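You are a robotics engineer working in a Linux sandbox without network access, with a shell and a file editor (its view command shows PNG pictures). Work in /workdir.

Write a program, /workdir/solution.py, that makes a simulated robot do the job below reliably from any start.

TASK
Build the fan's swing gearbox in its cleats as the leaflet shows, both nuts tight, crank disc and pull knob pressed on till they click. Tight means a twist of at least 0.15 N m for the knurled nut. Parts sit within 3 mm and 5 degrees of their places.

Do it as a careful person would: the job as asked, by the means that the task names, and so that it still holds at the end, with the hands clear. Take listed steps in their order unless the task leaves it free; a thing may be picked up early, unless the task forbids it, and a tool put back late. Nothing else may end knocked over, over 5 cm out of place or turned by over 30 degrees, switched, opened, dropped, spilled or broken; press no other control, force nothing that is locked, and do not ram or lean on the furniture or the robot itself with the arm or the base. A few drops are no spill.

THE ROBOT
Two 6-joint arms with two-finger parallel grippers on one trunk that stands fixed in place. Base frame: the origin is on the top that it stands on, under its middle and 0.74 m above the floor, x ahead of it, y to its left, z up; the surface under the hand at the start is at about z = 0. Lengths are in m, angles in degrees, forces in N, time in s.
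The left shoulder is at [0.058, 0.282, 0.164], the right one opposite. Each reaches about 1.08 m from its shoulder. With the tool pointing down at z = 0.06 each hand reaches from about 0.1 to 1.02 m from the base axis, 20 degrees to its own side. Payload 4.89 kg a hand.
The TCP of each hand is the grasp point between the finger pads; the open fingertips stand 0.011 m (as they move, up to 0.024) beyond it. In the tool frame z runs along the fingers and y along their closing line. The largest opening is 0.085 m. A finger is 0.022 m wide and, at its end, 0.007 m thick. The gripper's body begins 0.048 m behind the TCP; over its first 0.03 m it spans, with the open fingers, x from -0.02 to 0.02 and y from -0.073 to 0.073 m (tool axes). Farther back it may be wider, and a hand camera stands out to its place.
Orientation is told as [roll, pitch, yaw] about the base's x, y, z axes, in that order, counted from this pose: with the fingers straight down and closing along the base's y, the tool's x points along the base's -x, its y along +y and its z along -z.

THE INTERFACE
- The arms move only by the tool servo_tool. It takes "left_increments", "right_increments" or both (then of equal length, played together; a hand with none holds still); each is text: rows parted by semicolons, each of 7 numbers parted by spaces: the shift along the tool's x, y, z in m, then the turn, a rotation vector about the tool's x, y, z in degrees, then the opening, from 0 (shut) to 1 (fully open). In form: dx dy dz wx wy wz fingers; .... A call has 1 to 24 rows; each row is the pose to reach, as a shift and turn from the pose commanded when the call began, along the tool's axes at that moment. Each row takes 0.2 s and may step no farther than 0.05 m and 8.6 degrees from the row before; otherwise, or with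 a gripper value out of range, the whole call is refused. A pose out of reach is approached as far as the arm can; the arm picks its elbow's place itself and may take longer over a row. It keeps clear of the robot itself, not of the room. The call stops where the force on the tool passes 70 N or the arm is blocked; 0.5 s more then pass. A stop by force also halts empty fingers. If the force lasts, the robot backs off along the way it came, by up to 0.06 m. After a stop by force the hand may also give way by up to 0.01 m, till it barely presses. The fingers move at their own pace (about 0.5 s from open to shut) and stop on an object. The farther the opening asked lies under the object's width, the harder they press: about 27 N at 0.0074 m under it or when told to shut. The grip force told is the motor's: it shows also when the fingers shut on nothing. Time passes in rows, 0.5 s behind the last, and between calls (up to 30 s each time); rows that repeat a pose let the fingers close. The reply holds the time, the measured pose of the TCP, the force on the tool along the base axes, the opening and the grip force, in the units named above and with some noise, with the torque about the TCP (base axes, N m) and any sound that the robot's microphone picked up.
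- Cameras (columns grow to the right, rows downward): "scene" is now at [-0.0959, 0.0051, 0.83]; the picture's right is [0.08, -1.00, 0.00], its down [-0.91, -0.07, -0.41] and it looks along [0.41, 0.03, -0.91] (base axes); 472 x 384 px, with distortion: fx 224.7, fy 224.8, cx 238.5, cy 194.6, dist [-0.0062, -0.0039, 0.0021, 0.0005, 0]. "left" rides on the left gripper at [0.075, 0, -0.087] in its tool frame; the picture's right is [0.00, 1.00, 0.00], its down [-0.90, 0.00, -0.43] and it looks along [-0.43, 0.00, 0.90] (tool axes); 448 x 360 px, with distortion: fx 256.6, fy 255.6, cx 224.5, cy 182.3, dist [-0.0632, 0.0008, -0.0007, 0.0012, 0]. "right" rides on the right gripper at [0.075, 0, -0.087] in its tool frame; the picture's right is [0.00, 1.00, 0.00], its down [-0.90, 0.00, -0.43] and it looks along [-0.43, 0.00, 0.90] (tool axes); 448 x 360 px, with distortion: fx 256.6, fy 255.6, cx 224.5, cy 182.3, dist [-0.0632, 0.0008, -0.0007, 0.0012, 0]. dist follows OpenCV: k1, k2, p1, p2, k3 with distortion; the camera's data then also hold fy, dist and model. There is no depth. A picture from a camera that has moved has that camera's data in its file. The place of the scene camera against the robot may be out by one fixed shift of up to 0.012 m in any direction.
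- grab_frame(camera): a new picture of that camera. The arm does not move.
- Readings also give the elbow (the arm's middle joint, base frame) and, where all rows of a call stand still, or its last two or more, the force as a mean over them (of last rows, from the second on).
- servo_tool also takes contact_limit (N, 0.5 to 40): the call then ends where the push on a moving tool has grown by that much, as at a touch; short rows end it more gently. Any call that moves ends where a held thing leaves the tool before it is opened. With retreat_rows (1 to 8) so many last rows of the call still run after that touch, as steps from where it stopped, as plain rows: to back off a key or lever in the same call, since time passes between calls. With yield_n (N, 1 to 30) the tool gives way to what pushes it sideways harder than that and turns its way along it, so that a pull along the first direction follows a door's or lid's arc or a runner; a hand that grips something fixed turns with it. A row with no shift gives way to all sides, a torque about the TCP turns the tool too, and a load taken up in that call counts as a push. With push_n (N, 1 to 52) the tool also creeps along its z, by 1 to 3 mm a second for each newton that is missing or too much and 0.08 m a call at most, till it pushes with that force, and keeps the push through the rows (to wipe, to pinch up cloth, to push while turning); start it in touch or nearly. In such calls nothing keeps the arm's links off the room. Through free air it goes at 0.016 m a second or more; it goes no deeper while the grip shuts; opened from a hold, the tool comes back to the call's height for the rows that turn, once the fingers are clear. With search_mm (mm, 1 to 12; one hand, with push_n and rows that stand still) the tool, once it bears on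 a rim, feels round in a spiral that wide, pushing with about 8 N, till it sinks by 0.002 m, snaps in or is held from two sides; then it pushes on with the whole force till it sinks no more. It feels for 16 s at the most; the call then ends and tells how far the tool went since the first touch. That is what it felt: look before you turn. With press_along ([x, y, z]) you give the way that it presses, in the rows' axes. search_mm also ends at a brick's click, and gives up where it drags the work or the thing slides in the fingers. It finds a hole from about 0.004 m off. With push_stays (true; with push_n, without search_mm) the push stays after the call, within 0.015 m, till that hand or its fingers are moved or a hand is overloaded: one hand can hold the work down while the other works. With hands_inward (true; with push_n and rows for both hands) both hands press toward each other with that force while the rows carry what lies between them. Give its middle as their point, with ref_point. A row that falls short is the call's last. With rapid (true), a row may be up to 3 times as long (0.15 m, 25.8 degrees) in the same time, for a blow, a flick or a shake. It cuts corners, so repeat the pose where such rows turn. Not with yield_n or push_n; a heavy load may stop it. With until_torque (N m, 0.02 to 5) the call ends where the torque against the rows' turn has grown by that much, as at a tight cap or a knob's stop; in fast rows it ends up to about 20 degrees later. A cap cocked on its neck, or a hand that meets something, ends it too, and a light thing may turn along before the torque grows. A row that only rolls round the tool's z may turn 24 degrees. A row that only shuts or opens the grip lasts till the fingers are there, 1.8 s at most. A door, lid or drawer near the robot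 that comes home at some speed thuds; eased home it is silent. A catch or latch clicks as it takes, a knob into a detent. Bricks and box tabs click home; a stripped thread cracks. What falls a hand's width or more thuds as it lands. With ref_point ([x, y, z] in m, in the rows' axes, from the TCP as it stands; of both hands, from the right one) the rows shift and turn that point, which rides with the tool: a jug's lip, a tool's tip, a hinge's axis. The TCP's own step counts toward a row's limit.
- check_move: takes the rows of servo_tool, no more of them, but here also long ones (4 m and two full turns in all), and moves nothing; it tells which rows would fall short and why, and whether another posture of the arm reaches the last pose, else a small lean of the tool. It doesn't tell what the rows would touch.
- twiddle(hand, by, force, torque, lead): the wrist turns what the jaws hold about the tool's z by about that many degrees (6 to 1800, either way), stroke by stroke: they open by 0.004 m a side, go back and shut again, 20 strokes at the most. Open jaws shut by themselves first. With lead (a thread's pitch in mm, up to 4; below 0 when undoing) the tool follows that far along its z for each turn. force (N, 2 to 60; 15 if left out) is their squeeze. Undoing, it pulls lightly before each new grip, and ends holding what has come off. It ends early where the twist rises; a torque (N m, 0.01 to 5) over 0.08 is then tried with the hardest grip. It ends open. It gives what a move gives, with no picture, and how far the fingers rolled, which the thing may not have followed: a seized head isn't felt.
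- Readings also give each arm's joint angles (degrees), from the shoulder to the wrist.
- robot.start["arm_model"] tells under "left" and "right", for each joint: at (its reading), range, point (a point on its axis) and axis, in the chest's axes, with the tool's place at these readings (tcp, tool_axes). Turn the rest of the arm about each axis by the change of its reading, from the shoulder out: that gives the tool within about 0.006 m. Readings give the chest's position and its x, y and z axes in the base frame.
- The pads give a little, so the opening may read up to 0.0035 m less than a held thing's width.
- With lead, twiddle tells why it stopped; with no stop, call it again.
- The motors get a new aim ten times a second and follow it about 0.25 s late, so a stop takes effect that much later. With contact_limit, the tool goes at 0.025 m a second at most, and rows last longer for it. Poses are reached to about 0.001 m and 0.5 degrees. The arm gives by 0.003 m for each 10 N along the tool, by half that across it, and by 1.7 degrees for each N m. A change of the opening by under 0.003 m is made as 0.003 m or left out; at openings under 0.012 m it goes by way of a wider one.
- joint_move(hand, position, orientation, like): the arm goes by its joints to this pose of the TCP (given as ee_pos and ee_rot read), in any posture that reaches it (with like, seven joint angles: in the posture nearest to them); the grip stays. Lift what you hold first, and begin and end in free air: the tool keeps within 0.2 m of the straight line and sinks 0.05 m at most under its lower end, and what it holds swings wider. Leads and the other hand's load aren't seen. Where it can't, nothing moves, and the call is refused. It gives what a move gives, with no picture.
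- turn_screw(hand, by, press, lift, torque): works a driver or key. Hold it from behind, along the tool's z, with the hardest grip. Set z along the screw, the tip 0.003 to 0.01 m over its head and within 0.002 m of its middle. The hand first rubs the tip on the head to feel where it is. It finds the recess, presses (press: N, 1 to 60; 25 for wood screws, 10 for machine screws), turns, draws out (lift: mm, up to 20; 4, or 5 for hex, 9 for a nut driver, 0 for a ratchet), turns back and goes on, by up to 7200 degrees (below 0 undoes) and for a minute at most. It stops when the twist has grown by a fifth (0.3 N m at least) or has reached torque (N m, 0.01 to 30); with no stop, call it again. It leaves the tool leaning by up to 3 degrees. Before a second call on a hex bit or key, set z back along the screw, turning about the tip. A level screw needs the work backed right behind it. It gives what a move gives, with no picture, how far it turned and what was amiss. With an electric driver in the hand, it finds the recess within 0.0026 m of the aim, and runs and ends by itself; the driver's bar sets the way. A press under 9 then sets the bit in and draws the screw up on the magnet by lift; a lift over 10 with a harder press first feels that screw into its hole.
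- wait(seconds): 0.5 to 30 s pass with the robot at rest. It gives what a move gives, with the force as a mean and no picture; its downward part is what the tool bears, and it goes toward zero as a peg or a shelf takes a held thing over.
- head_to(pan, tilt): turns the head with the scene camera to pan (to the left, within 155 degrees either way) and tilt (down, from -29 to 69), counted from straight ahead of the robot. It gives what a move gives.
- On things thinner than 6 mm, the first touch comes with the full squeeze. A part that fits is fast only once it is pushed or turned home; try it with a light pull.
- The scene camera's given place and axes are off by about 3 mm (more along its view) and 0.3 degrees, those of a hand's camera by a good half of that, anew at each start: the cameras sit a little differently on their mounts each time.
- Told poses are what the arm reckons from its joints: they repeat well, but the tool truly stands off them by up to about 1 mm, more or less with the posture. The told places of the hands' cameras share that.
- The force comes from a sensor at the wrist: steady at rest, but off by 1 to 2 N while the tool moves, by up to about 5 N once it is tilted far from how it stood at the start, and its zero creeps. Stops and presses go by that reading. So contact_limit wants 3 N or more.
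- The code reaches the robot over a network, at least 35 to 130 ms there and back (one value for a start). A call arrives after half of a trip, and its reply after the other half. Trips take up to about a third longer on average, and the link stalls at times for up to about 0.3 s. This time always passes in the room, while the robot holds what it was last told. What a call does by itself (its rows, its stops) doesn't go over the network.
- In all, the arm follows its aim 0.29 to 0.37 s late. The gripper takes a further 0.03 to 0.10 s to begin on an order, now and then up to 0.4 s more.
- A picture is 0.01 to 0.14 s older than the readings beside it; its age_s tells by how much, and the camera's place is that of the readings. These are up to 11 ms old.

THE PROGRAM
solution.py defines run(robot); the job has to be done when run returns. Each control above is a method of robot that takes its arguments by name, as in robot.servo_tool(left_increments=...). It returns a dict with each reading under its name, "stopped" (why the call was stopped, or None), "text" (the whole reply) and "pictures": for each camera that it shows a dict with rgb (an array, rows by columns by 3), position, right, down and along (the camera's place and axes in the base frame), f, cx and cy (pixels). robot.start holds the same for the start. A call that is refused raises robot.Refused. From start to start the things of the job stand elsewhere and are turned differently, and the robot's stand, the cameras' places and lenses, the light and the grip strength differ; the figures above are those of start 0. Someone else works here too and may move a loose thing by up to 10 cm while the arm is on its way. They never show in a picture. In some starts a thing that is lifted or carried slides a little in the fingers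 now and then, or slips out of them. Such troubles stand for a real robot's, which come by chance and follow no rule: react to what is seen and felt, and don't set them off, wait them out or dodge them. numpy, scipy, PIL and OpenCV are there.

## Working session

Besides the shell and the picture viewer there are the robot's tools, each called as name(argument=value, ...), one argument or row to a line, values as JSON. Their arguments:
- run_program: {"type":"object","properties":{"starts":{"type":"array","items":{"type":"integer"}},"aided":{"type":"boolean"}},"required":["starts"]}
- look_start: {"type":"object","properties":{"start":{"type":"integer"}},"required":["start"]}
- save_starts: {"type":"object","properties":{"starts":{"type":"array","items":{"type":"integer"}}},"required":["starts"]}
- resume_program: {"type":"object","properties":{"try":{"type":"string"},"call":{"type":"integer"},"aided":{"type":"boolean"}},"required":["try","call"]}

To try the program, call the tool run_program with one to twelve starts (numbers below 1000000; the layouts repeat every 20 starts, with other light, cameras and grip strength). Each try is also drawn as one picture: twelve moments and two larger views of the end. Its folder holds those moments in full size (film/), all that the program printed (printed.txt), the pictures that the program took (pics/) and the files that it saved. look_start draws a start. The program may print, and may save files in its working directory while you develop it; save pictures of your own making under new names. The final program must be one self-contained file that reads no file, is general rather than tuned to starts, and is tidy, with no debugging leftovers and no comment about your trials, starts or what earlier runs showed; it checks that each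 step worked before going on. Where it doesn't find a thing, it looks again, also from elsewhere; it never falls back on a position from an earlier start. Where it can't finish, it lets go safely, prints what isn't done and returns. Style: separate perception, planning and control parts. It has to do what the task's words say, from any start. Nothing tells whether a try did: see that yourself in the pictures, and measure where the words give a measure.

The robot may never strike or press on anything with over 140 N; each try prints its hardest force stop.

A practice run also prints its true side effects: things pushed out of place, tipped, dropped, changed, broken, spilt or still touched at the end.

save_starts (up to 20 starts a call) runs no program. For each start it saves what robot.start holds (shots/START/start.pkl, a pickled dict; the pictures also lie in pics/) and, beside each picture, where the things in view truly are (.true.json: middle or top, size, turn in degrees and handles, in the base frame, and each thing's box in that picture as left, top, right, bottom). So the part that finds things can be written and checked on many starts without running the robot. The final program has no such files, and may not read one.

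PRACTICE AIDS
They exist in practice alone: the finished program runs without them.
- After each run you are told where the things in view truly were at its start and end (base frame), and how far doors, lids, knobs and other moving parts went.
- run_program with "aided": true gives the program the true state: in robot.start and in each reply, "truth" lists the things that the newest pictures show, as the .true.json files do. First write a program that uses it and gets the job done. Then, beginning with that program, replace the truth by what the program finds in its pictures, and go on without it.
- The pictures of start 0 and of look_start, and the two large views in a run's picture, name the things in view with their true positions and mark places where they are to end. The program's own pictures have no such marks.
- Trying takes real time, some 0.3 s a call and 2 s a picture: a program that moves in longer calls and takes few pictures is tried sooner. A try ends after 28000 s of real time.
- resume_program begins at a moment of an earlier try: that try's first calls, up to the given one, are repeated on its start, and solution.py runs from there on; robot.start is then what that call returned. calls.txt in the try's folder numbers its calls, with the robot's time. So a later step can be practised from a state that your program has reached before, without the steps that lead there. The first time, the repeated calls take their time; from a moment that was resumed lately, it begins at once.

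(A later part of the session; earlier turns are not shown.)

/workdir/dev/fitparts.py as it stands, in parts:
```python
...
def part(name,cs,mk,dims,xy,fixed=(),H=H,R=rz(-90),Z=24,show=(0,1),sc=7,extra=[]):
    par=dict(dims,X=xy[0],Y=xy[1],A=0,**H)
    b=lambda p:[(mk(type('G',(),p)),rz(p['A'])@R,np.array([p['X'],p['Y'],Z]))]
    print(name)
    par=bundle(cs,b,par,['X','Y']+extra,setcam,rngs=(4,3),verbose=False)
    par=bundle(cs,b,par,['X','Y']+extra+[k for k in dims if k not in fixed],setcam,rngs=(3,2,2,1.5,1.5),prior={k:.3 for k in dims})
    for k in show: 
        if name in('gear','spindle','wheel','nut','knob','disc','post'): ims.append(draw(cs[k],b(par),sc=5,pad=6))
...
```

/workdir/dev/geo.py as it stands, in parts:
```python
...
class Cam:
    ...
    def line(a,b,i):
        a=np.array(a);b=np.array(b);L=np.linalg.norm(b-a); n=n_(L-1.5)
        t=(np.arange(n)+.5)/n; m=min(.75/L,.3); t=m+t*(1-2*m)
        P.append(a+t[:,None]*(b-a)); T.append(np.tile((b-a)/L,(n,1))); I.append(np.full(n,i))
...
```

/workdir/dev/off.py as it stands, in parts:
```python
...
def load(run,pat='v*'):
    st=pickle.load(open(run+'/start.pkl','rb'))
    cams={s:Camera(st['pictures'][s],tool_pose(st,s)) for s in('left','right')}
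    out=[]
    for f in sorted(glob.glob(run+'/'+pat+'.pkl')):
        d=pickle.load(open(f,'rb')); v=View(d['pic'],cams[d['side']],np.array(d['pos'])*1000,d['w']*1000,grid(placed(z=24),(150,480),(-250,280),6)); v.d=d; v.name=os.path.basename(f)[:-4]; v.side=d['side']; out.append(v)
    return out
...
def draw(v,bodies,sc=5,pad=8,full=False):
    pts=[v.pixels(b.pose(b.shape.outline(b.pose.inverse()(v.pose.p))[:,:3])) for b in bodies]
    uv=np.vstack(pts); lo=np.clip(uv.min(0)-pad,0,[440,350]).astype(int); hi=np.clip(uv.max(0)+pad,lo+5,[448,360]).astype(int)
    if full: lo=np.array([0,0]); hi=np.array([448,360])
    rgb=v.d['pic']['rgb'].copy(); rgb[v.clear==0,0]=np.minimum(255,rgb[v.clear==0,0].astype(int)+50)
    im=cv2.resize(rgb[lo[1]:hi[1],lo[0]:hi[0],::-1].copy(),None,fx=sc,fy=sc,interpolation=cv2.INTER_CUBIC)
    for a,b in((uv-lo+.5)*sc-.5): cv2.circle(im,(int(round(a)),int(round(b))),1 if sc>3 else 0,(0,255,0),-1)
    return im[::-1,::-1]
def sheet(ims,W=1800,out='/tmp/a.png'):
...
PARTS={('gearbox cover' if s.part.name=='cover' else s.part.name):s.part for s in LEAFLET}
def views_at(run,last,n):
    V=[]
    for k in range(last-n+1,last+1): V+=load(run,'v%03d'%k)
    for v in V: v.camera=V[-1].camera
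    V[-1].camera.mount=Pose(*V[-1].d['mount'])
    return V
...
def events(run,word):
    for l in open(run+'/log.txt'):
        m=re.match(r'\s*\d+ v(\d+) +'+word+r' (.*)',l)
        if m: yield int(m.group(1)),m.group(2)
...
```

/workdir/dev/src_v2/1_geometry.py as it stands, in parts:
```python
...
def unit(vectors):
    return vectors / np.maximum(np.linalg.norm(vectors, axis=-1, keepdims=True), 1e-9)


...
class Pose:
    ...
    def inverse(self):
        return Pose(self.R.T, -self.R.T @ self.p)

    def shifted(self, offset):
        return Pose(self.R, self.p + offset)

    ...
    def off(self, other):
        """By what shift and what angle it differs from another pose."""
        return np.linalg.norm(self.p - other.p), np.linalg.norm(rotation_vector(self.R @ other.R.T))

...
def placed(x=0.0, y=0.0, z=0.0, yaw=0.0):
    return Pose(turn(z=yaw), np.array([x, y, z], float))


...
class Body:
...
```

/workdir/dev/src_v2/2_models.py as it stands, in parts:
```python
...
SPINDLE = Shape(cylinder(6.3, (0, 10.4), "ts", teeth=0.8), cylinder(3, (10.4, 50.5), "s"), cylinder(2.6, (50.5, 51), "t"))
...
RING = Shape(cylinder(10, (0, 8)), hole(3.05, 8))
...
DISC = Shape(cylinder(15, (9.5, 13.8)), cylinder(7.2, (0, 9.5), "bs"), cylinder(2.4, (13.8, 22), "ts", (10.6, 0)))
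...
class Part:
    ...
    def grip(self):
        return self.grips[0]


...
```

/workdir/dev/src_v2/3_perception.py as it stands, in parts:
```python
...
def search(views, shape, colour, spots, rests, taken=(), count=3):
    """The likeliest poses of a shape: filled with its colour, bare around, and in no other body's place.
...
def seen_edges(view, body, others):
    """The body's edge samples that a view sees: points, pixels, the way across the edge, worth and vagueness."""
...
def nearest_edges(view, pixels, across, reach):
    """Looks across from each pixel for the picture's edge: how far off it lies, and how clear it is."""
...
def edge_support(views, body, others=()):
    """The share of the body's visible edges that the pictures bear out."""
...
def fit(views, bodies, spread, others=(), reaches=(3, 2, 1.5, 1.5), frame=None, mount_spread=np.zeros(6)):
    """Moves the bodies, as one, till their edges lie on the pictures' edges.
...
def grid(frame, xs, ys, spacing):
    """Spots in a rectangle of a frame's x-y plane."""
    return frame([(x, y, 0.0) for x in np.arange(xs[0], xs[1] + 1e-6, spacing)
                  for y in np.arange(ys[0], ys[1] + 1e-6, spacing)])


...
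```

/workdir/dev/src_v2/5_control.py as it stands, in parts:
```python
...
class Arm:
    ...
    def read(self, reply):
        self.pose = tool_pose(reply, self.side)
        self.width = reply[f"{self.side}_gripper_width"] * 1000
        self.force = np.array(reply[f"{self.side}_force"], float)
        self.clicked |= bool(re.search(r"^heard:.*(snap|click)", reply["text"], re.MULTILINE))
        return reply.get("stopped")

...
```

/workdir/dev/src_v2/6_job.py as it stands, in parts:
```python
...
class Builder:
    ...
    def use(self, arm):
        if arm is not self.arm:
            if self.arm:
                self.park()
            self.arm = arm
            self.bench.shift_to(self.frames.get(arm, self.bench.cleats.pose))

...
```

View /workdir/runs/020_start4/film.png

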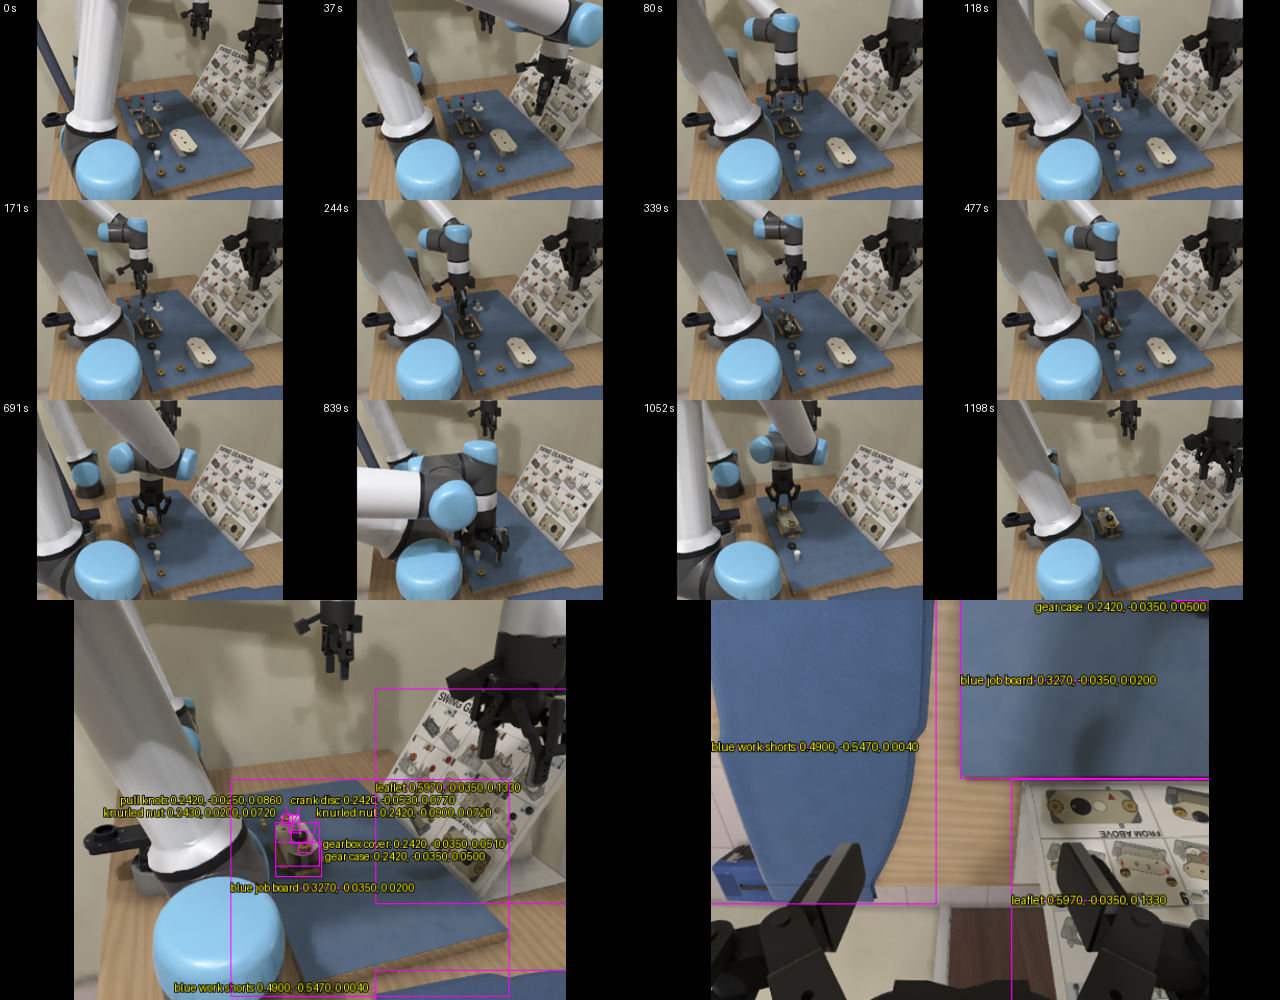

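```bash
cd /workdir && sed -n '/v059/,/v078/p' runs/020_start1/log.txt | cut -c1-200; echo; sed -n '/v07[5-9]/,/v095/p' runs/020_start11/log.txt | cut -c1-200; echo; grep -A14 'v123 misfit' runs/020_start16/log.txt | cut -c1-200; cat dev/off.py
```

```text
 366 v059 misfit large crank gear [0.1 0.3 0.3] 0.5deg e0.70 c0.86 case [-0.1  0.1] 0.0  TRUE [242, 47] z30 yaw -90 tilt 0
 366 v059 built large crank gear call 298
 375 v062 confirm pinion spindle 3 [326.8 259.9  24.4] yaw 0.0 tilt 0.0 e0.72 c0.67 b1.00 TRUE [327, 260] z24 yaw -90 tilt 0
 390 v063 take True pinion spindle yaw 0 -> -60 lean 0 -> 0 hold [ 0.   0.  58.1] w 6.0 call 319
 390 v064   hold d [ 0.  -0.1  0. ] [ 0.1  0.  -0. ] e0.59 est [326.9 259.   50.8] yaw -0.0 tilt 0.0  TRUE [327, 259] z42 yaw -98 tilt 1
 393 v065   hold d [ 0.1 -0.1  0. ] [ 0.1 -0.  -0. ] e0.71 est [242.2  72.9  48.5] yaw -59.9 tilt 0.3  TRUE [243, 73] z39 yaw -158 tilt 1
 402 v065   descend True foot [-10.5  -0.2  13.5] F [0.1 0.  0.4]
 403 v066   hold d [ 0.   0.3 -0. ] [-0.4  0.   0. ] e0.70 est [242.1  75.1  42.8] yaw -59.9 tilt 0.7  TRUE [242, 75] z34 yaw -160 tilt 0
 409 v066   descend True foot [-10.1  -0.1  13.8] F [0.2 0.3 0.3]
 410 v067   hold d [0.  0.1 0. ] [-0.1  0.   0. ] e0.64 est [241.6  74.7  42.1] yaw -59.9 tilt 0.3  TRUE [242, 75] z33 yaw -162 tilt 1
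 416 v067   descend True foot [-10.5   0.3  13.8] F [ 0.1 -0.3  0.3]
 418 v068   hold d [-0.1 -0.  -0. ] [0. 0. 0.] e0.66 est [242.4  75.1  42.1] yaw -59.9 tilt 0.3  TRUE [242, 75] z33 yaw -163 tilt 1
 424 v068   descend True foot [-10.3  -0.5  13.6] F [ 0.5 -0.4  0.5]
 425 v069   hold d [ 6.6 -0.4  0.4] [ 0.6  9.7 -0. ] e0.77 est [237.9  80.6  42.4] yaw -59.8 tilt 9.9  TRUE [242, 75] z34 yaw -163 tilt 0
 425 v069 lower False call 349
 435 v069 put_aside None call 356
 444 v072 confirm pinion spindle 3 [342.1 105.2  24.4] yaw -59.4 tilt 0.4 e0.74 c0.67 b1.00 TRUE [342, 105] z24 yaw -162 tilt 0
 458 v073 take True pinion spindle yaw 0 -> -60 lean 0 -> 0 hold [ 0.2  0.  58.1] w 6.0 call 378
 458 v074   hold d [0.1 0.  0. ] [-0. -0.  0.] e0.67 est [341.9 104.6  51.8] yaw -59.5 tilt 0.4  TRUE [342, 105] z52 yaw -162 tilt 0
 462 v075   hold d [ 0.1 -0.   0. ] [ 0. -0. -0.] e0.82 est [242.   73.   48.3] yaw -119.2 tilt 0.4  TRUE [242, 73] z48 yaw 138 tilt 0
 469 v075   descend False foot [-9.9 -0.2  4.9] F [-0.2  0.4  3.2]
 482 v078 misfit pinion spindle [ 0. -0.  0.] 0.2deg e0.71 c0.84 case [-0.2 -0. ] 0.0  TRUE [242, 75] z29 yaw 138 tilt 0

 410 v076 confirm clutch ring 3 [286.2 219.3  24.4] yaw -0.0 tilt 0.0 e0.68 c0.79 b0.99 TRUE [287, 220] z24 yaw -90 tilt 0
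 426 v077 take True clutch ring yaw 0 -> 90 lean 0 -> 0 hold [-3.5  0.  25.8] w 19.8 call 359
 426 v078   hold d [-2.8 -0.1 -0. ] [  0.2 -27.9   0. ] e0.69 est [288.6 218.6  51.5] yaw -0.1 tilt 27.9  TRUE [287, 219] z52 yaw -90 tilt 1
 426 v078 lower False call 360
 437 v078 put_aside None call 367
 447 v081 confirm clutch ring 3 [359.8 230.2  24.4] yaw -0.2 tilt 0.1 e0.70 c0.81 b0.99 TRUE [360, 231] z24 yaw -90 tilt 0
 464 v082 take True clutch ring yaw 0 -> -90 lean 0 -> 0 hold [ 3.5  0.  25.8] w 20.5 call 390
 464 v083   hold d [-2.9 -0.2  0.7] [  0.7 -26.3   0.1] e0.73 est [362.5 230.2  50.6] yaw -0.4 tilt 26.3  TRUE [360, 231] z52 yaw -90 tilt 5
 464 v083 lower False call 391
 474 v083 put_aside None call 398
 484 v086 confirm clutch ring 3 [440.2 230.6  24.4] yaw -0.6 tilt 0.0 e0.71 c0.82 b0.99 TRUE [441, 231] z24 yaw -92 tilt 0
 500 v087 take True clutch ring yaw 0 -> 90 lean 0 -> 0 hold [-3.5  0.  25.8] w 19.8 call 420
 500 v088   hold d [-2.9 -0.2  0.6] [  0.7 -28.6   0.1] e0.67 est [442.7 230.6  50.9] yaw -0.7 tilt 28.6  TRUE [441, 231] z52 yaw -92 tilt 0
 500 v088 lower False call 421
 511 v088 put_aside None call 428
 521 v091 confirm clutch ring 3 [439.8 230.5  24.4] yaw -0.9 tilt 0.2 e0.69 c0.81 b0.99 TRUE [440, 231] z24 yaw -92 tilt 0
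 539 v092 take True clutch ring yaw 0 -> 90 lean 0 -> 0 hold [-3.5  0.  25.8] w 19.8 call 452
 539 v093   hold d [ 0. -0.  0.] [-0. -0. -0.] e0.45 est [439.8 230.4  51.3] yaw -0.9 tilt 0.2  TRUE [440, 231] z51 yaw -92 tilt 4
 543 v094   hold d [-0.2 -0.  -0. ] [-0.1 -0.   0. ] e0.64 est [242.3 -24.   90.3] yaw 89.0 tilt 0.3  TRUE [242, -25] z90 yaw -2 tilt 4
 554 v094   descend False foot [-10.1   0.   28.8] F [ 1.4 -0.3  3.7]
 567 v097 misfit clutch ring [ 0.  -0.5  0. ] 0.3deg e0.58 c0.67 case [-0.1  0.2] -0.0  TRUE [242, -25] z54 yaw -3 tilt 0
 567 v097 built clutch ring call 475
 580 v100 confirm cover 3 [ 317.7 -185.2   24.5] yaw -90.1 tilt 0.0 e0.83 c0.70 b0.64 TRUE [317, -185] z24 yaw -90 tilt 0
 595 v101 take True cover yaw 90 -> 90 lean 0 -> 0 hold [ 0.   0.  33.1] w 57.9 call 499
 595 v102   hold d [-0.3 -0.1 -0. ] [ 0.1 -0.1 -0.1] e0.84 est [ 317.9 -184.9   51.7] yaw -90.0 tilt 0.1  TRUE [317, -185] z51 yaw -90 tilt 0
 598 v103   hold d [-0.3 -0.1 -0. ] [ 0.2 -0.1 -0.1] e0.79 est [242.1 -34.6  74.3] yaw -90.1 tilt 0.1  TRUE [241, -35] z74 yaw -90 tilt 0
 605 v103   descend False foot [-0.1  0.4 12.4] F [-1.3 -1.2  5.4]
 619 v106 misfit cover [-0.1  0.4  0.7] 0.2deg e0.72 c0.70 case [ 0.  -0.1] -0.2  TRUE [243, -35] z36 yaw -90 tilt 0
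 619 v106 built cover call 519
 627 v109 confirm knurled nut 3 [ 267.8 -285.2   24.2] yaw 0.0 tilt 0.0 e0.81 c0.79 b0.99 TRUE [267, -285] z24 yaw -90 tilt 0
 642 v110 take True knurled nut yaw 0 -> 0 lean 0 -> 0 hold [ 0.   0.  27.8] w 23.0 call 539
 642 v111   hold d [-0.1 -0.  -0. ] [0. 0. 0.] e0.73 est [ 267.5 -285.4   51.3] yaw 0.0 tilt 0.0  TRUE [267, -285] z51 yaw -90 tilt 2
 644 v112   hold d [-0.2  0.  -0. ] [-0.  0. -0.] e0.77 est [241.8 -90.1  86.6] yaw 0.0 tilt 0.1  TRUE [241, -90] z86 yaw -90 tilt 2
 653 v112   descend False foot [55.1  0.1 46.5] F [-0.5 -1.2  2.4]
 666 v115 misfit knurled nut [-0.2  0.1  4.8] 0.7deg e0.77 c0.84 case [ 0.3 -0.5] -0.4  TRUE [242, -90] z71 yaw -90 tilt 0
 736 v115    >> twiddle 567 ['fingers rolled: 1010.0']
 800 v115    >> twiddle 569 ['fingers rolled: 1010.0']
 837 v115    >> twiddle 571 ['fingers rolled: 156.0', 'stopped: the twist at the wrist rose to the torque asked for']
 851 v118 misfit knurled nut [-0.  -0.3  0.1] 0.9deg e0.81 c0.84 case [-0.5 -0. ] -0.2  TRUE [242, -90] z66 yaw -124 tilt 0
 851 v118 built knurled nut call 584
 859 v121 confirm knurled nut 3 [ 207.7 -285.    24.2] yaw 0.0 tilt 0.0 e0.75 c0.85 b0.99 TRUE [207, -285] z24 yaw -90 tilt 0
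 893 v122 take True knurled nut yaw -0 -> -0 lean 15 -> 15 hold [-2.1  0.  27.6] w 23.0 call 855
 905 v122 rearrange None call 862
 915 v125 confirm knurled nut 3 [ 325.  -113.    24.2] yaw 0.1 tilt 0.1 e0.80 c0.77 b0.98 TRUE [324, -113] z24 yaw -90 tilt 0
 930 v126 take True knurled nut yaw 0 -> 0 lean 0 -> 0 hold [ 0.   0.  27.8] w 22.7 call 883
 930 v127   hold d [-0.2 -0.  -0. ] [-0.  0.  0.] e0.79 est [ 325.1 -112.8   51.6] yaw 0.1 tilt 0.2  TRUE [324, -113] z51 yaw -90 tilt 1
 932 v128   hold d [-0.2 -0.  -0. ] [-0.  0.  0.] e0.75 est [242.7  20.3  86.6] yaw 0.1 tilt 0.2  TRUE [242, 20] z86 yaw -90 tilt 1
 937 v128   descend False foot [-54.8  -0.2  46.9] F [-1.3 -0.4  3.4]
 950 v131 misfit knurled nut [ 0.2 -0.3  5. ] 0.3deg e0.75 c0.65 case [-0.5 -0. ] -0.3  TRUE [242, 20] z71 yaw -90 tilt 0
1024 v131    >> twiddle 912 ['fingers rolled: 1000.0']
1090 v131    >> twiddle 914 ['fingers rolled: 1000.0']
1120 v131    >> twiddle 916 ['fingers rolled: 172.0', 'stopped: the twist at the wrist rose to the torque asked for']
1131 v134 misfit knurled nut [ 0.2 -0.3  0.2] 0.6deg e0.74 c0.67 case [-0.6 -0.1] 0.4  TRUE [242, 20] z66 yaw -125 tilt 0
1131 v134 built knurled nut call 929
1139 v137 confirm crank disc 3 [ 218.  -159.7   24. ] yaw -92.7 tilt 0.0 e0.74 c0.83 b1.00 TRUE [217, -160] z24 yaw -90 tilt 0
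1153 v138 take True crank disc yaw 45 -> 48 lean 0 -> 0 hold [ 0.   0.  30.4] w 30.1 call 949
1153 v139   hold d [-0.7 -0.2 -0.1] [1.1 0.1 0. ] e0.64 est [ 218.4 -159.4   51.1] yaw -93.2 tilt 1.2  TRUE [217, -160] z50 yaw -90 tilt 6
1155 v140   hold d [-0.7 -0.1 -0.1] [1.1 0.1 0. ] e0.65 est [242.9 -52.1  86. ] yaw -89.7 tilt 0.2  TRUE [242, -53] z85 yaw -87 tilt 5
1161 v140   descend False foot [17.5 -0.2 42.8] F [-1.1  0.2  3. ]
1165 v140    >> servo_tool 958 ['heard: snap']
1178 v143 misfit crank disc [-0.  -0.6  0. ] 1.4deg e0.65 c0.72 case [-0.5  0.2] 0.3  TRUE [242, -52] z66 yaw -87 tilt 0
1178 v143 built crank disc call 972
1186 v146 confirm pull knob 3 [ 217.7 -219.9   24.2] yaw 0.0 tilt 0.0 e0.76 c0.85 b0.99 TRUE [217, -220] z24 yaw -90 tilt 0
1204 v147 take True pull knob yaw 0 -> 0 lean 0 -> 0 hold [ 0.  0. 44.] w 18.9 call 995
1204 v148   hold d [ 0.4 -0.3  0. ] [ 0.7  0.  -0. ] e0.70 est [ 217.5 -219.5   51.6] yaw 0.1 tilt 0.7  TRUE [217, -219] z51 yaw -90 tilt 1
1206 v149   hold d [ 0.3 -0.4  0. ] [ 0.8  0.  -0. ] e0.69 est [242.7 -25.   91.4] yaw -0.0 tilt 0.4  TRUE [242, -25] z91 yaw -90 tilt 1
1214 v149   descend False foot [-10.1  -0.3  47.5] F [-0.9 -1.1  6.1]
1217 v149    >> servo_tool 1005 ['heard: snap']
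1232 v152 misfit pull knob [ 0.2 -0.1  0.5] 0.6deg e0.67 c0.61 case [-0.8 -0. ] 0.3  TRUE [242, -25] z70 yaw -90 tilt 0
1232 v152 built pull knob call 1019
1236 v152 worm shaft, bearing block, bearing block, large crank gear, pinion spindle, worm wheel, clutch ring, cover, knurled nut, knurled nut, crank disc, pull knob, The gearbox is built.


 907 v123 misfit knurled nut [ 0.1 -0.5  4.5] 0.3deg e0.78 c0.55 case [-0.2  0.4] -0.8  TRUE [243, 20] z71 yaw -90 tilt 0
 978 v123    >> twiddle 871 ['fingers rolled: 1000.0']
1044 v123    >> twiddle 873 ['fingers rolled: 1000.0']
1121 v123    >> twiddle 875 ['fingers rolled: 530.0']
1173 v123    >> twiddle 877 ['fingers rolled: 281.0', 'stopped: it turns too hard, or the strokes slip, at about 0.24 N m']
1203 v123    >> twiddle 879 ['fingers rolled: 101.0', 'stopped: it turns too hard, or the strokes slip, at about 0.24 N m']
1235 v123    >> twiddle 881 ['fingers rolled: 178.0', 'stopped: it turns too hard, or the strokes slip, at about 0.23 N m']
1266 v123    >> twiddle 883 ['fingers rolled: 178.0', 'stopped: the twist at the wrist rose to the torque asked for']
1279 v126 misfit knurled nut [ 0.1 -0.6  0. ] 0.4deg e0.79 c0.55 case [-0.4  0.5] -0.6  TRUE [243, 20] z66 yaw -129 tilt 0
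1279 v126 built knurled nut call 896
1287 v129 confirm crank disc 3 [ 217.1 -160.1   23.3] yaw -91.6 tilt 0.0 e0.74 c0.71 b1.00 TRUE [217, -160] z24 yaw -90 tilt 0
1303 v130 take True crank disc yaw 45 -> 46 lean 0 -> 0 hold [ 0.   0.  30.4] w 29.6 call 916
1303 v131   hold d [0.2 0.1 0. ] [-0.2  0.1 -0. ] e0.78 est [ 216.6 -160.2   49.8] yaw -91.6 tilt 0.2  TRUE [217, -160] z50 yaw -90 tilt 0
1305 v132   hold d [ 0.2 -0.   0.1] [0.4 0.1 0. ] e0.79 est [242.7 -52.4  85.3] yaw -90.4 tilt 0.8  TRUE [243, -52] z86 yaw -89 tilt 0
1310 v132   descend True foot [18.2  0.2 48.6] F [1.1 0.1 0. ]
import sys,pickle,glob,cv2,numpy as np
np.set_printoptions(precision=2,suppress=True,linewidth=200)
import os
src=''.join(open(f).read() for f in sorted(glob.glob('/workdir/dev/src/*.py')))
exec(compile(src,'src','exec'))
def load(run,pat='v*'):
    st=pickle.load(open(run+'/start.pkl','rb'))
    cams={s:Camera(st['pictures'][s],tool_pose(st,s)) for s in('left','right')}
    out=[]
    for f in sorted(glob.glob(run+'/'+pat+'.pkl')):
        d=pickle.load(open(f,'rb')); v=View(d['pic'],cams[d['side']],np.array(d['pos'])*1000,d['w']*1000,grid(placed(z=24),(150,480),(-250,280),6)); v.d=d; v.name=os.path.basename(f)[:-4]; v.side=d['side']; out.append(v)
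    return out
SH={'worm shaft':WORM,'bearing block':BLOCK,'large crank gear':GEAR,'pinion spindle':SPINDLE,'worm wheel':WHEEL,'clutch ring':RING,'gearbox cover':COVER,'knurled nut':NUT,'crank disc':DISC,'pull knob':KNOB,'gear case':CASE}
def truths(v):
    return [(t['name'],Body(SH[t['name']],placed(t['centre'][0]*1000,t['centre'][1]*1000,t['foot_top_z'][0]*1000,t['yaw']))) for t in v.d['truth'] if t['name'] in SH]
def draw(v,bodies,sc=5,pad=8,full=False):
    pts=[v.pixels(b.pose(b.shape.outline(b.pose.inverse()(v.pose.p))[:,:3])) for b in bodies]
    uv=np.vstack(pts); lo=np.clip(uv.min(0)-pad,0,[440,350]).astype(int); hi=np.clip(uv.max(0)+pad,lo+5,[448,360]).astype(int)
    if full: lo=np.array([0,0]); hi=np.array([448,360])
    rgb=v.d['pic']['rgb'].copy(); rgb[v.clear==0,0]=np.minimum(255,rgb[v.clear==0,0].astype(int)+50)
    im=cv2.resize(rgb[lo[1]:hi[1],lo[0]:hi[0],::-1].copy(),None,fx=sc,fy=sc,interpolation=cv2.INTER_CUBIC)
    for a,b in((uv-lo+.5)*sc-.5): cv2.circle(im,(int(round(a)),int(round(b))),1 if sc>3 else 0,(0,255,0),-1)
    return im[::-1,::-1]
def sheet(ims,W=1800,out='/tmp/a.png'):
    rows=[[]];w=0
    for i in ims:
        i=i[:,:W]
        if w+i.shape[1]>W: rows.append([]);w=0
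        rows[-1].append(i);w+=i.shape[1]
    o=[]
    for r in rows:
        h=max(i.shape[0] for i in r); x=np.hstack([np.pad(i,((0,h-i.shape[0]),(0,0),(0,0))) for i in r]); o.append(np.pad(x,((0,0),(0,W-x.shape[1]),(0,0))))
    cv2.imwrite(out,np.vstack(o))

import re,copy
PARTS={('gearbox cover' if s.part.name=='cover' else s.part.name):s.part for s in LEAFLET}
def views_at(run,last,n):
    V=[]
    for k in range(last-n+1,last+1): V+=load(run,'v%03d'%k)
    for v in V: v.camera=V[-1].camera
    V[-1].camera.mount=Pose(*V[-1].d['mount'])
    return V
def all_truth(V):
    T={}
    for v in V:
        for n,b in truths(v): T[n,tuple(np.round(b.pose.p[:2]/8))]=(n,b)
    out=[]
    for n,b in T.values():
        if not any(n==m and gap(b.pose.p,o.pose.p)<4 for m,o in out): out.append((n,b))
    return out
def events(run,word):
    for l in open(run+'/log.txt'):
        m=re.match(r'\s*\d+ v(\d+) +'+word+r' (.*)',l)
        if m: yield int(m.group(1)),m.group(2)
def fixed(run):
    c=[x for _,x in events(run,'calib')][-1]; v=[float(x) for x in re.findall(r'-?[\d.]+',c)[:4]]
    return placed(*v)
```

```bash
cd /workdir && cat > /tmp/h.py <<'E'
exec(open('/workdir/dev/off.py').read())
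ims=[]
def show(run,ks,shape,sc=4):
    for k in ks:
        v=views_at(run,k,1)[0]
        h=v.d['held']
        b=Body(shape,v.tool@Pose(*h))
        ims.append(draw(v,[b],sc=sc,pad=22))
show('runs/020_start1',[64,65,68,69],SPINDLE,3)
show('runs/020_start11',[78,83,88,93],RING)
show('runs/020_start13',[149,154,160,165],DISC,3)
sheet(ims)
E
python /tmp/h.py; sed -n '/v145/,$p' runs/020_start13/log.txt | cut -c1-200
```

```text
(no output)
```

View /tmp/a.png

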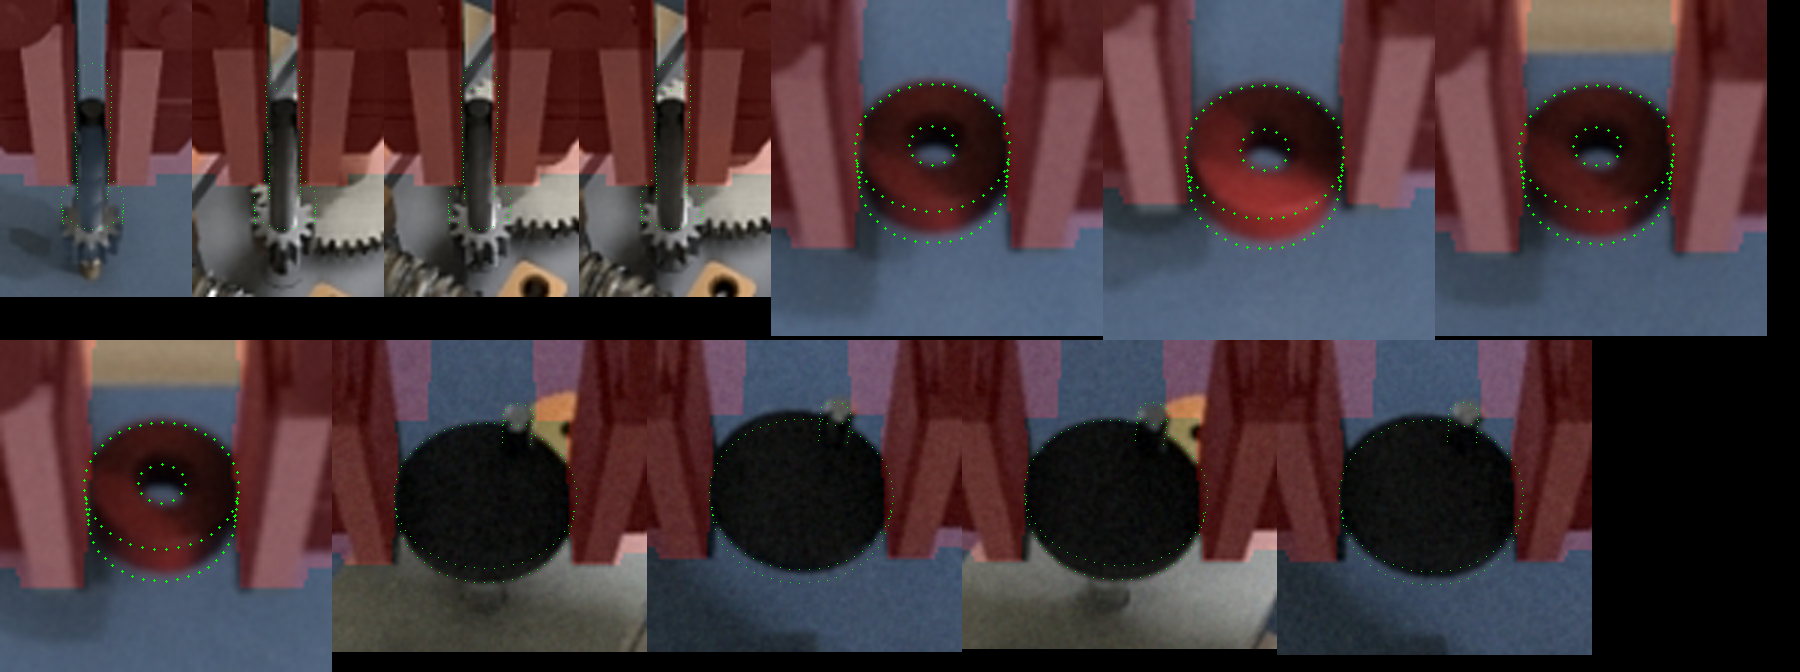

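```bash
cd /workdir && sed -n '/v038/,/v051/p' runs/020_start15/log.txt | cut -c1-190; echo; grep -E 'v0(1[0-9]|2[0-9]|3[0-9]|4[0-4]) ' runs/020_start19/log.txt | cut -c1-330; echo; grep -E 'v12[0-4] ' runs/020_start1/log.txt | cut -c1-190; echo; grep -E 'v0(2[89]|3[0-5]) ' runs/020_start16/log.txt | cut -c1-190
```

```text
  40 v010 discover {'cover7': [317, -185], 'gear3': [322, 90], 'knob11': [217, -220], 'disc10': [217, -160], 'block1': [209, -281], 'nut8': [267, -285]} gone []
  62 v010 calib [242.4 -35.1  24.3] yaw -90.0 tilt 0.0 was z 24.1 [ 1.1 -0.3  2.5] 9
  93 v019 discover {'shaft0': [227, 86], 'spindle4': [327, 161], 'wheel5': [217, 221], 'block2': [262, 151], 'ring6': [287, 221]} gone []
 109 v019 calib [242.2 -34.3  23.4] yaw -89.9 tilt 0.0 was z 24.2 [ 0.5  0.1 -2.8] 9
 119 v022 confirm worm shaft 3 [227.2  85.7  32.3] yaw 90.2 tilt 0.0 e0.68 c0.65 b0.75 TRUE [227, 85] z33 yaw -90 tilt 0
 138 v023 take True worm shaft yaw -90 -> -90 lean 0 -> 0 hold [ 0.   0.  16.8] w 72.0 call 105
 138 v024   hold d [-0.  0. -0.] [-0.2  0.   0. ] e0.75 est [226.3  85.7  58.7] yaw 90.2 tilt 0.0  TRUE [226, 85] z59 yaw -90 tilt 0
 140 v025   hold d [-0.  0.  0.] [-0.1  0.   0. ] e0.70 est [241.8  -2.4  54.8] yaw 90.2 tilt 0.1  TRUE [242, -3] z55 yaw -90 tilt 0
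 144 v025   descend False foot [-31.8  -0.4  13.4] F [-0.4  0.4  2.7]
 158 v028 misfit worm shaft [-0.3 -0.5  0.5] 0.6deg e0.75 c0.72 case [-0.1 -0. ] -0.1  TRUE [242, -3] z38 yaw -90 tilt 0
 158 v028 built worm shaft call 124
 171 v031 confirm bearing block 3 None
 171 v031 discover {'nut9': [207, -285]} gone []
 186 v036 discover {} gone []
 204 v041 discover {'block1': [207, 151]} gone []
 212 v044 confirm bearing block 3 [207.1 150.8  23.5] yaw 90.3 tilt 0.0 e0.72 c0.73 b0.94 TRUE [207, 150] z24 yaw -90 tilt 0

 776 v120 confirm cover 3 [316.8 -85.1  24.7] yaw -90.0 tilt 0.0 e0.79 c0.68 b0.64 TRUE [317, -85] z24 yaw -90 tilt 0
 792 v121 take True cover yaw 90 -> 90 lean 0 -> 0 hold [ 0.   0.  33.1] w 58.0 call 993
 792 v122   hold d [-0.2  0.   0.1] [-0.  -0.3 -0. ] e0.85 est [316.5 -85.3  51.5] yaw -90.0 tilt 0.1  TRUE [317, -85] z51 yaw -90 tilt 0
 794 v123   hold d [-0.1  0.1  0.1] [-0.1 -0.3 -0.1] e0.72 est [241.5  64.5  73.1] yaw -90.0 tilt 0.4  TRUE [242, 65] z72 yaw -90 tilt 0
 801 v123   descend True foot [-0. -0. 20.] F [0.1 0.4 0.7]
 804 v124   hold d [-0.3  0.1  7.2] [ 0.  -0.4 -0.1] e0.73 est [242.   64.7  60.3] yaw -89.9 tilt 0.3  TRUE [242, 65] z60 yaw -90 tilt 0
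 804 v124 lower False call 1002
 816 v124 put_aside None call 1009

 169 v028 misfit worm shaft [ 0.  -0.1  0.1] 0.2deg e0.71 c0.56 case [ 0. -0.] 0.0  TRUE [242, -4] z38 yaw -90 tilt 0
 169 v028 built worm shaft call 130
 177 v031 confirm bearing block 3 [262.1 150.4  24.5] yaw 89.6 tilt 0.0 e0.63 c0.73 b0.94 TRUE [262, 150] z24 yaw -90 tilt 0
 197 v032 take False bearing block yaw -0 -> 0 lean 0 -> 0 hold [ 0.   0.  26.8] w 34.5 call 155
 197 v032 put_aside None call 155
 207 v035 confirm bearing block 3 None
 207 v035 discover {'block1': [285, 86]} gone []
```

```bash
cd /workdir && grep -E 'v0(3[89]|4[0-9]|50) ' runs/020_start15/log.txt | cut -c1-190; grep calib runs/020_start15/log.txt; cat > /tmp/h2.py <<'E'
exec(open('/workdir/dev/off.py').read())
import collections
# statistics of true minus reckoned in-hand errors
for run in sorted(glob.glob('runs/020*')):
    out=[]
    for k,x in events(run,'hold d'):
        m=re.search(r'est \[(.*?)\].*TRUE \[(-?\d+), (-?\d+)\] z(\d+) yaw (-?\d+) tilt (\d+)',x)
        if m:
            e=[float(v) for v in m.group(1).split()]; t=[float(m.group(i)) for i in(2,3,4)]
            d=np.array(t)-e
            if abs(d[2])>2 or int(m.group(6))>3: out.append((k,d.round().tolist(),m.group(6)))
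    print(run,out)
E
python /tmp/h2.py
```

```text
 218 v040 confirm bearing block 3 [207.  149.5  24.2] yaw 90.2 tilt 0.0 e0.70 c0.72 b0.94 TRUE [207, 150] z24 yaw -90 tilt 0
 233 v041 take True bearing block yaw 0 -> -0 lean 0 -> 0 hold [ 0.   0.  26.8] w 22.7 call 183
 233 v042   hold d [-0.1  0.  -0. ] [-0.2  0.   0. ] e0.74 est [206.9 150.3  51.3] yaw 89.9 tilt 0.3  TRUE [207, 151] z51 yaw -90 tilt 0
 236 v043   hold d [ 0.5 -0.   0.1] [-0.1 -0.1  0. ] e0.74 est [222.4  -3.   65.4] yaw 89.9 tilt 0.1  TRUE [223, -3] z64 yaw -90 tilt 0
 244 v043   descend True foot [-31.1 -19.8  29.5] F [ 0.2  0.7 -0.3]
 246 v044   hold d [ 0.4 -0.   0. ] [-0.  -0.1  0. ] e0.69 est [222.8  -4.2  58.7] yaw 89.9 tilt 0.0  TRUE [223, -4] z57 yaw -90 tilt 0
 251 v044   descend True foot [-31.3 -19.3  29.4] F [-0.2  0.7 -0.5]
 252 v045   hold d [ 0.4 -0.   0. ] [ 0. -0. -0.] e0.63 est [222.7  -4.3  58.9] yaw 90.0 tilt 0.1  TRUE [223, -4] z57 yaw -90 tilt 0
 260 v045   descend False foot [-31.1 -18.4  24.9] F [-1.7  2.2  7.8]
 262 v046   hold d [0.2 0.  0. ] [-0.2  0.   0. ] e0.71 est [223.9  -4.2  58.8] yaw 89.9 tilt 0.2  TRUE [224, -4] z57 yaw -90 tilt 4
 269 v046   descend True foot [-32.1 -20.1  24.3] F [ 0.3 -0.2  0.1]
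 270 v047   hold d [0.2 0.  0. ] [-0.1 -0.   0. ] e0.66 est [221.9  -3.7  58.4] yaw 89.9 tilt 0.2  TRUE [222, -3] z57 yaw -90 tilt 1
 276 v047   descend False foot [-32.5 -19.3  24.1] F [-3.  -1.1  5.7]
 290 v050 misfit bearing block [-0.8  0.2  0.4] 0.9deg e0.65 c0.76 case [-0.4 -0.3] -0.1  TRUE [223, -3] z47 yaw -90 tilt 0
 290 v050 built bearing block call 226
  65 v010 calib [242.  -35.1  24. ] yaw -90.0 tilt 0.0 was z 23.9 [ 0.   1.7 -3.5] 9
 116 v019 calib [241.9 -35.3  24.1] yaw -90.0 tilt 0.0 was z 23.7 [ 0.3 -0.1  2.4] 9
runs/020_start1 [(64, [0.0, 0.0, -9.0], '1'), (65, [1.0, 0.0, -10.0], '1'), (66, [-0.0, -0.0, -9.0], '0'), (67, [0.0, 0.0, -9.0], '1'), (68, [-0.0, -0.0, -9.0], '1'), (69, [4.0, -6.0, -8.0], '0'), (113, [-0.0, 0.0, -0.0], '4'), (114, [0.0, -0.0, -1.0], '4')]
runs/020_start11 [(83, [-2.0, 1.0, 1.0], '5'), (93, [0.0, 1.0, -0.0], '4'), (94, [-0.0, -1.0, -0.0], '4'), (139, [-1.0, -1.0, -1.0], '6'), (140, [-1.0, -1.0, -1.0], '5')]
runs/020_start13 [(149, [-2.0, 4.0, -4.0], '2'), (154, [-2.0, 4.0, -7.0], '7'), (159, [-0.0, -1.0, -1.0], '5'), (160, [-2.0, 4.0, -6.0], '3'), (165, [-2.0, 4.0, -6.0], '7')]
runs/020_start14 []
runs/020_start15 [(46, [0.0, 0.0, -2.0], '4')]
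runs/020_start16 [(85, [-1.0, -0.0, -0.0], '4'), (86, [0.0, 1.0, 0.0], '4')]
runs/020_start17 []
runs/020_start18 [(131, [-0.0, 0.0, -1.0], '4')]
runs/020_start19 []
runs/020_start3 [(82, [0.0, -0.0, 0.0], '4')]
runs/020_start4 [(102, [0.0, 0.0, -2.0], '0')]
runs/020_start6 []
```

```bash
cd /workdir && cat > /tmp/h3.py <<'E'
exec(open('/workdir/dev/off.py').read())
def support_way(views, body, others=(), way=None):
    borne = total = 0.0
    for view in views:
        points, pixels, across, worth, vague = seen_edges(view, body, others)
        if way is not None:
            worth = worth * np.sum(unit(view.pixels(points + way) - pixels) * across, axis=1) ** 2
        offset, clear = nearest_edges(view, pixels, across, 2.0)
        borne += np.sum(worth * clear * np.exp(-0.5 * (offset / vague) ** 2))
        total += worth.sum()
    return borne / max(total, 10)
S=np.arange(-13,14.1,0.5)
res=[]
for run in sorted(glob.glob('runs/020*')):
    L=open(run+'/log.txt').read().split('\n'); name=None
    for l in L:
        m=re.match(r'\s*\d+ v(\d+) take True (.*) yaw',l)
        if m: name=m.group(2).split(' yaw')[0]; first=True; continue
        m=re.match(r'\s*\d+ v(\d+) +hold d',l)
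        if not m: continue
        k=int(m.group(1)); v=views_at(run,k,1)[0]; part=PARTS['gearbox cover' if name=='cover' else name]
        if first:
            hold=Pose(*v.d['held']); b=Body(part.shape,v.tool@hold)
            fit([v],[b],(0.25,0.1,0.0,0.7,0.25,0.2),frame=v.tool@placed(*hold(part.grip.pads)))
            ref=v.tool.inverse()@b.pose
        way=v.tool.R[:,2]
        prof=[support_way([v],Body(part.shape,(v.tool@ref).shifted(s*way)),(),way) for s in S]
        T=[t for t in v.d['truth'] if name in t['name']]
        dz=np.nan
        if T:
            t=min(T,key=lambda t:np.hypot(*(np.array(t['centre'][:2])*1000-v.tool.p[:2]))); dz=(v.tool@hold).p[2]-t['foot_top_z'][0]*1000
        res.append((run,k,name,first,dz,np.array(prof),edge_support([v],Body(part.shape,v.tool@ref)))); first=False
pickle.dump(res,open('/tmp/prof.pkl','wb'))
E
time python /tmp/h3.py; cat > /tmp/h4.py <<'E'
import pickle,numpy as np,matplotlib; matplotlib.use('Agg'); import matplotlib.pyplot as P
R=pickle.load(open('/tmp/prof.pkl','rb')); S=np.arange(-13,14.1,0.5)
names=sorted({r[2] for r in R}); f,ax=P.subplots(5,2,figsize=(17,13))
for a,n in zip(ax.ravel(),names):
    for r in R:
        if r[2]==n: a.plot(S,r[5],'r' if r[4]>1.5 else 'b',lw=1.2 if r[4]>1.5 else .4)
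    a.set_title(n); a.set_ylim(0,1); a.grid()
P.tight_layout(); P.savefig('/tmp/a.png',dpi=95)
E
python /tmp/h4.py
```

```text
real	0m14.507s
user	0m14.488s
sys	0m0.156s
Traceback (most recent call last):
  File "/tmp/h4.py", line 1, in <module>
    import pickle,numpy as np,matplotlib; matplotlib.use('Agg'); import matplotlib.pyplot as P
    ^^^^^^^^^^^^^^^^^^^^^^^^^^^^^^^^^^^^
ModuleNotFoundError: No module named 'matplotlib'
```

```bash
cd /workdir && cat > dev/plot.py <<'E'
import numpy as np,cv2
def panels(P,cols=2,w=800,h=230,out='/tmp/a.png',ylim=(0,1)):
    ims=[]
    for title,xs,curves in P:
        im=np.full((h,w,3),255,np.uint8); X=lambda x:((np.asarray(x)-xs[0])/(xs[-1]-xs[0])*(w-20)+10); Y=lambda y:(h-10-(np.asarray(y)-ylim[0])/(ylim[1]-ylim[0])*(h-20))
        for x in range(int(np.ceil(xs[0]/2))*2,int(xs[-1])+1,2): cv2.line(im,(int(X(x)),0),(int(X(x)),h),(0,0,0) if x==0 else (225,)*3); cv2.putText(im,str(x),(int(X(x)),h-2),0,.35,(0,0,0))
        for y in np.linspace(*ylim,6): cv2.line(im,(0,int(Y(y))),(w,int(Y(y))),(225,)*3)
        for c,col in sorted(curves,key=lambda e:e[1][2]): cv2.polylines(im,[np.column_stack([X(xs),Y(c)]).astype(np.int32)],False,col,1,cv2.LINE_AA)
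        cv2.putText(im,title,(15,20),0,.6,(0,0,0)); ims.append(im)
    while len(ims)%cols: ims.append(ims[0]*0)
    cv2.imwrite(out,np.vstack([np.hstack(ims[i:i+cols]) for i in range(0,len(ims),cols)]))
E
cat > /tmp/h4.py <<'E'
import pickle,sys; sys.path.insert(0,'/workdir/dev'); from plot import *
R=pickle.load(open('/tmp/prof.pkl','rb')); S=np.arange(-13,14.1,0.5)
panels([(n,S,[(r[5],(0,0,255) if r[4]>1.5 else (200,100,0)) for r in R if r[2]==n]) for n in sorted({r[2] for r in R})])
E
python /tmp/h4.py
```

```text
(no output)
```

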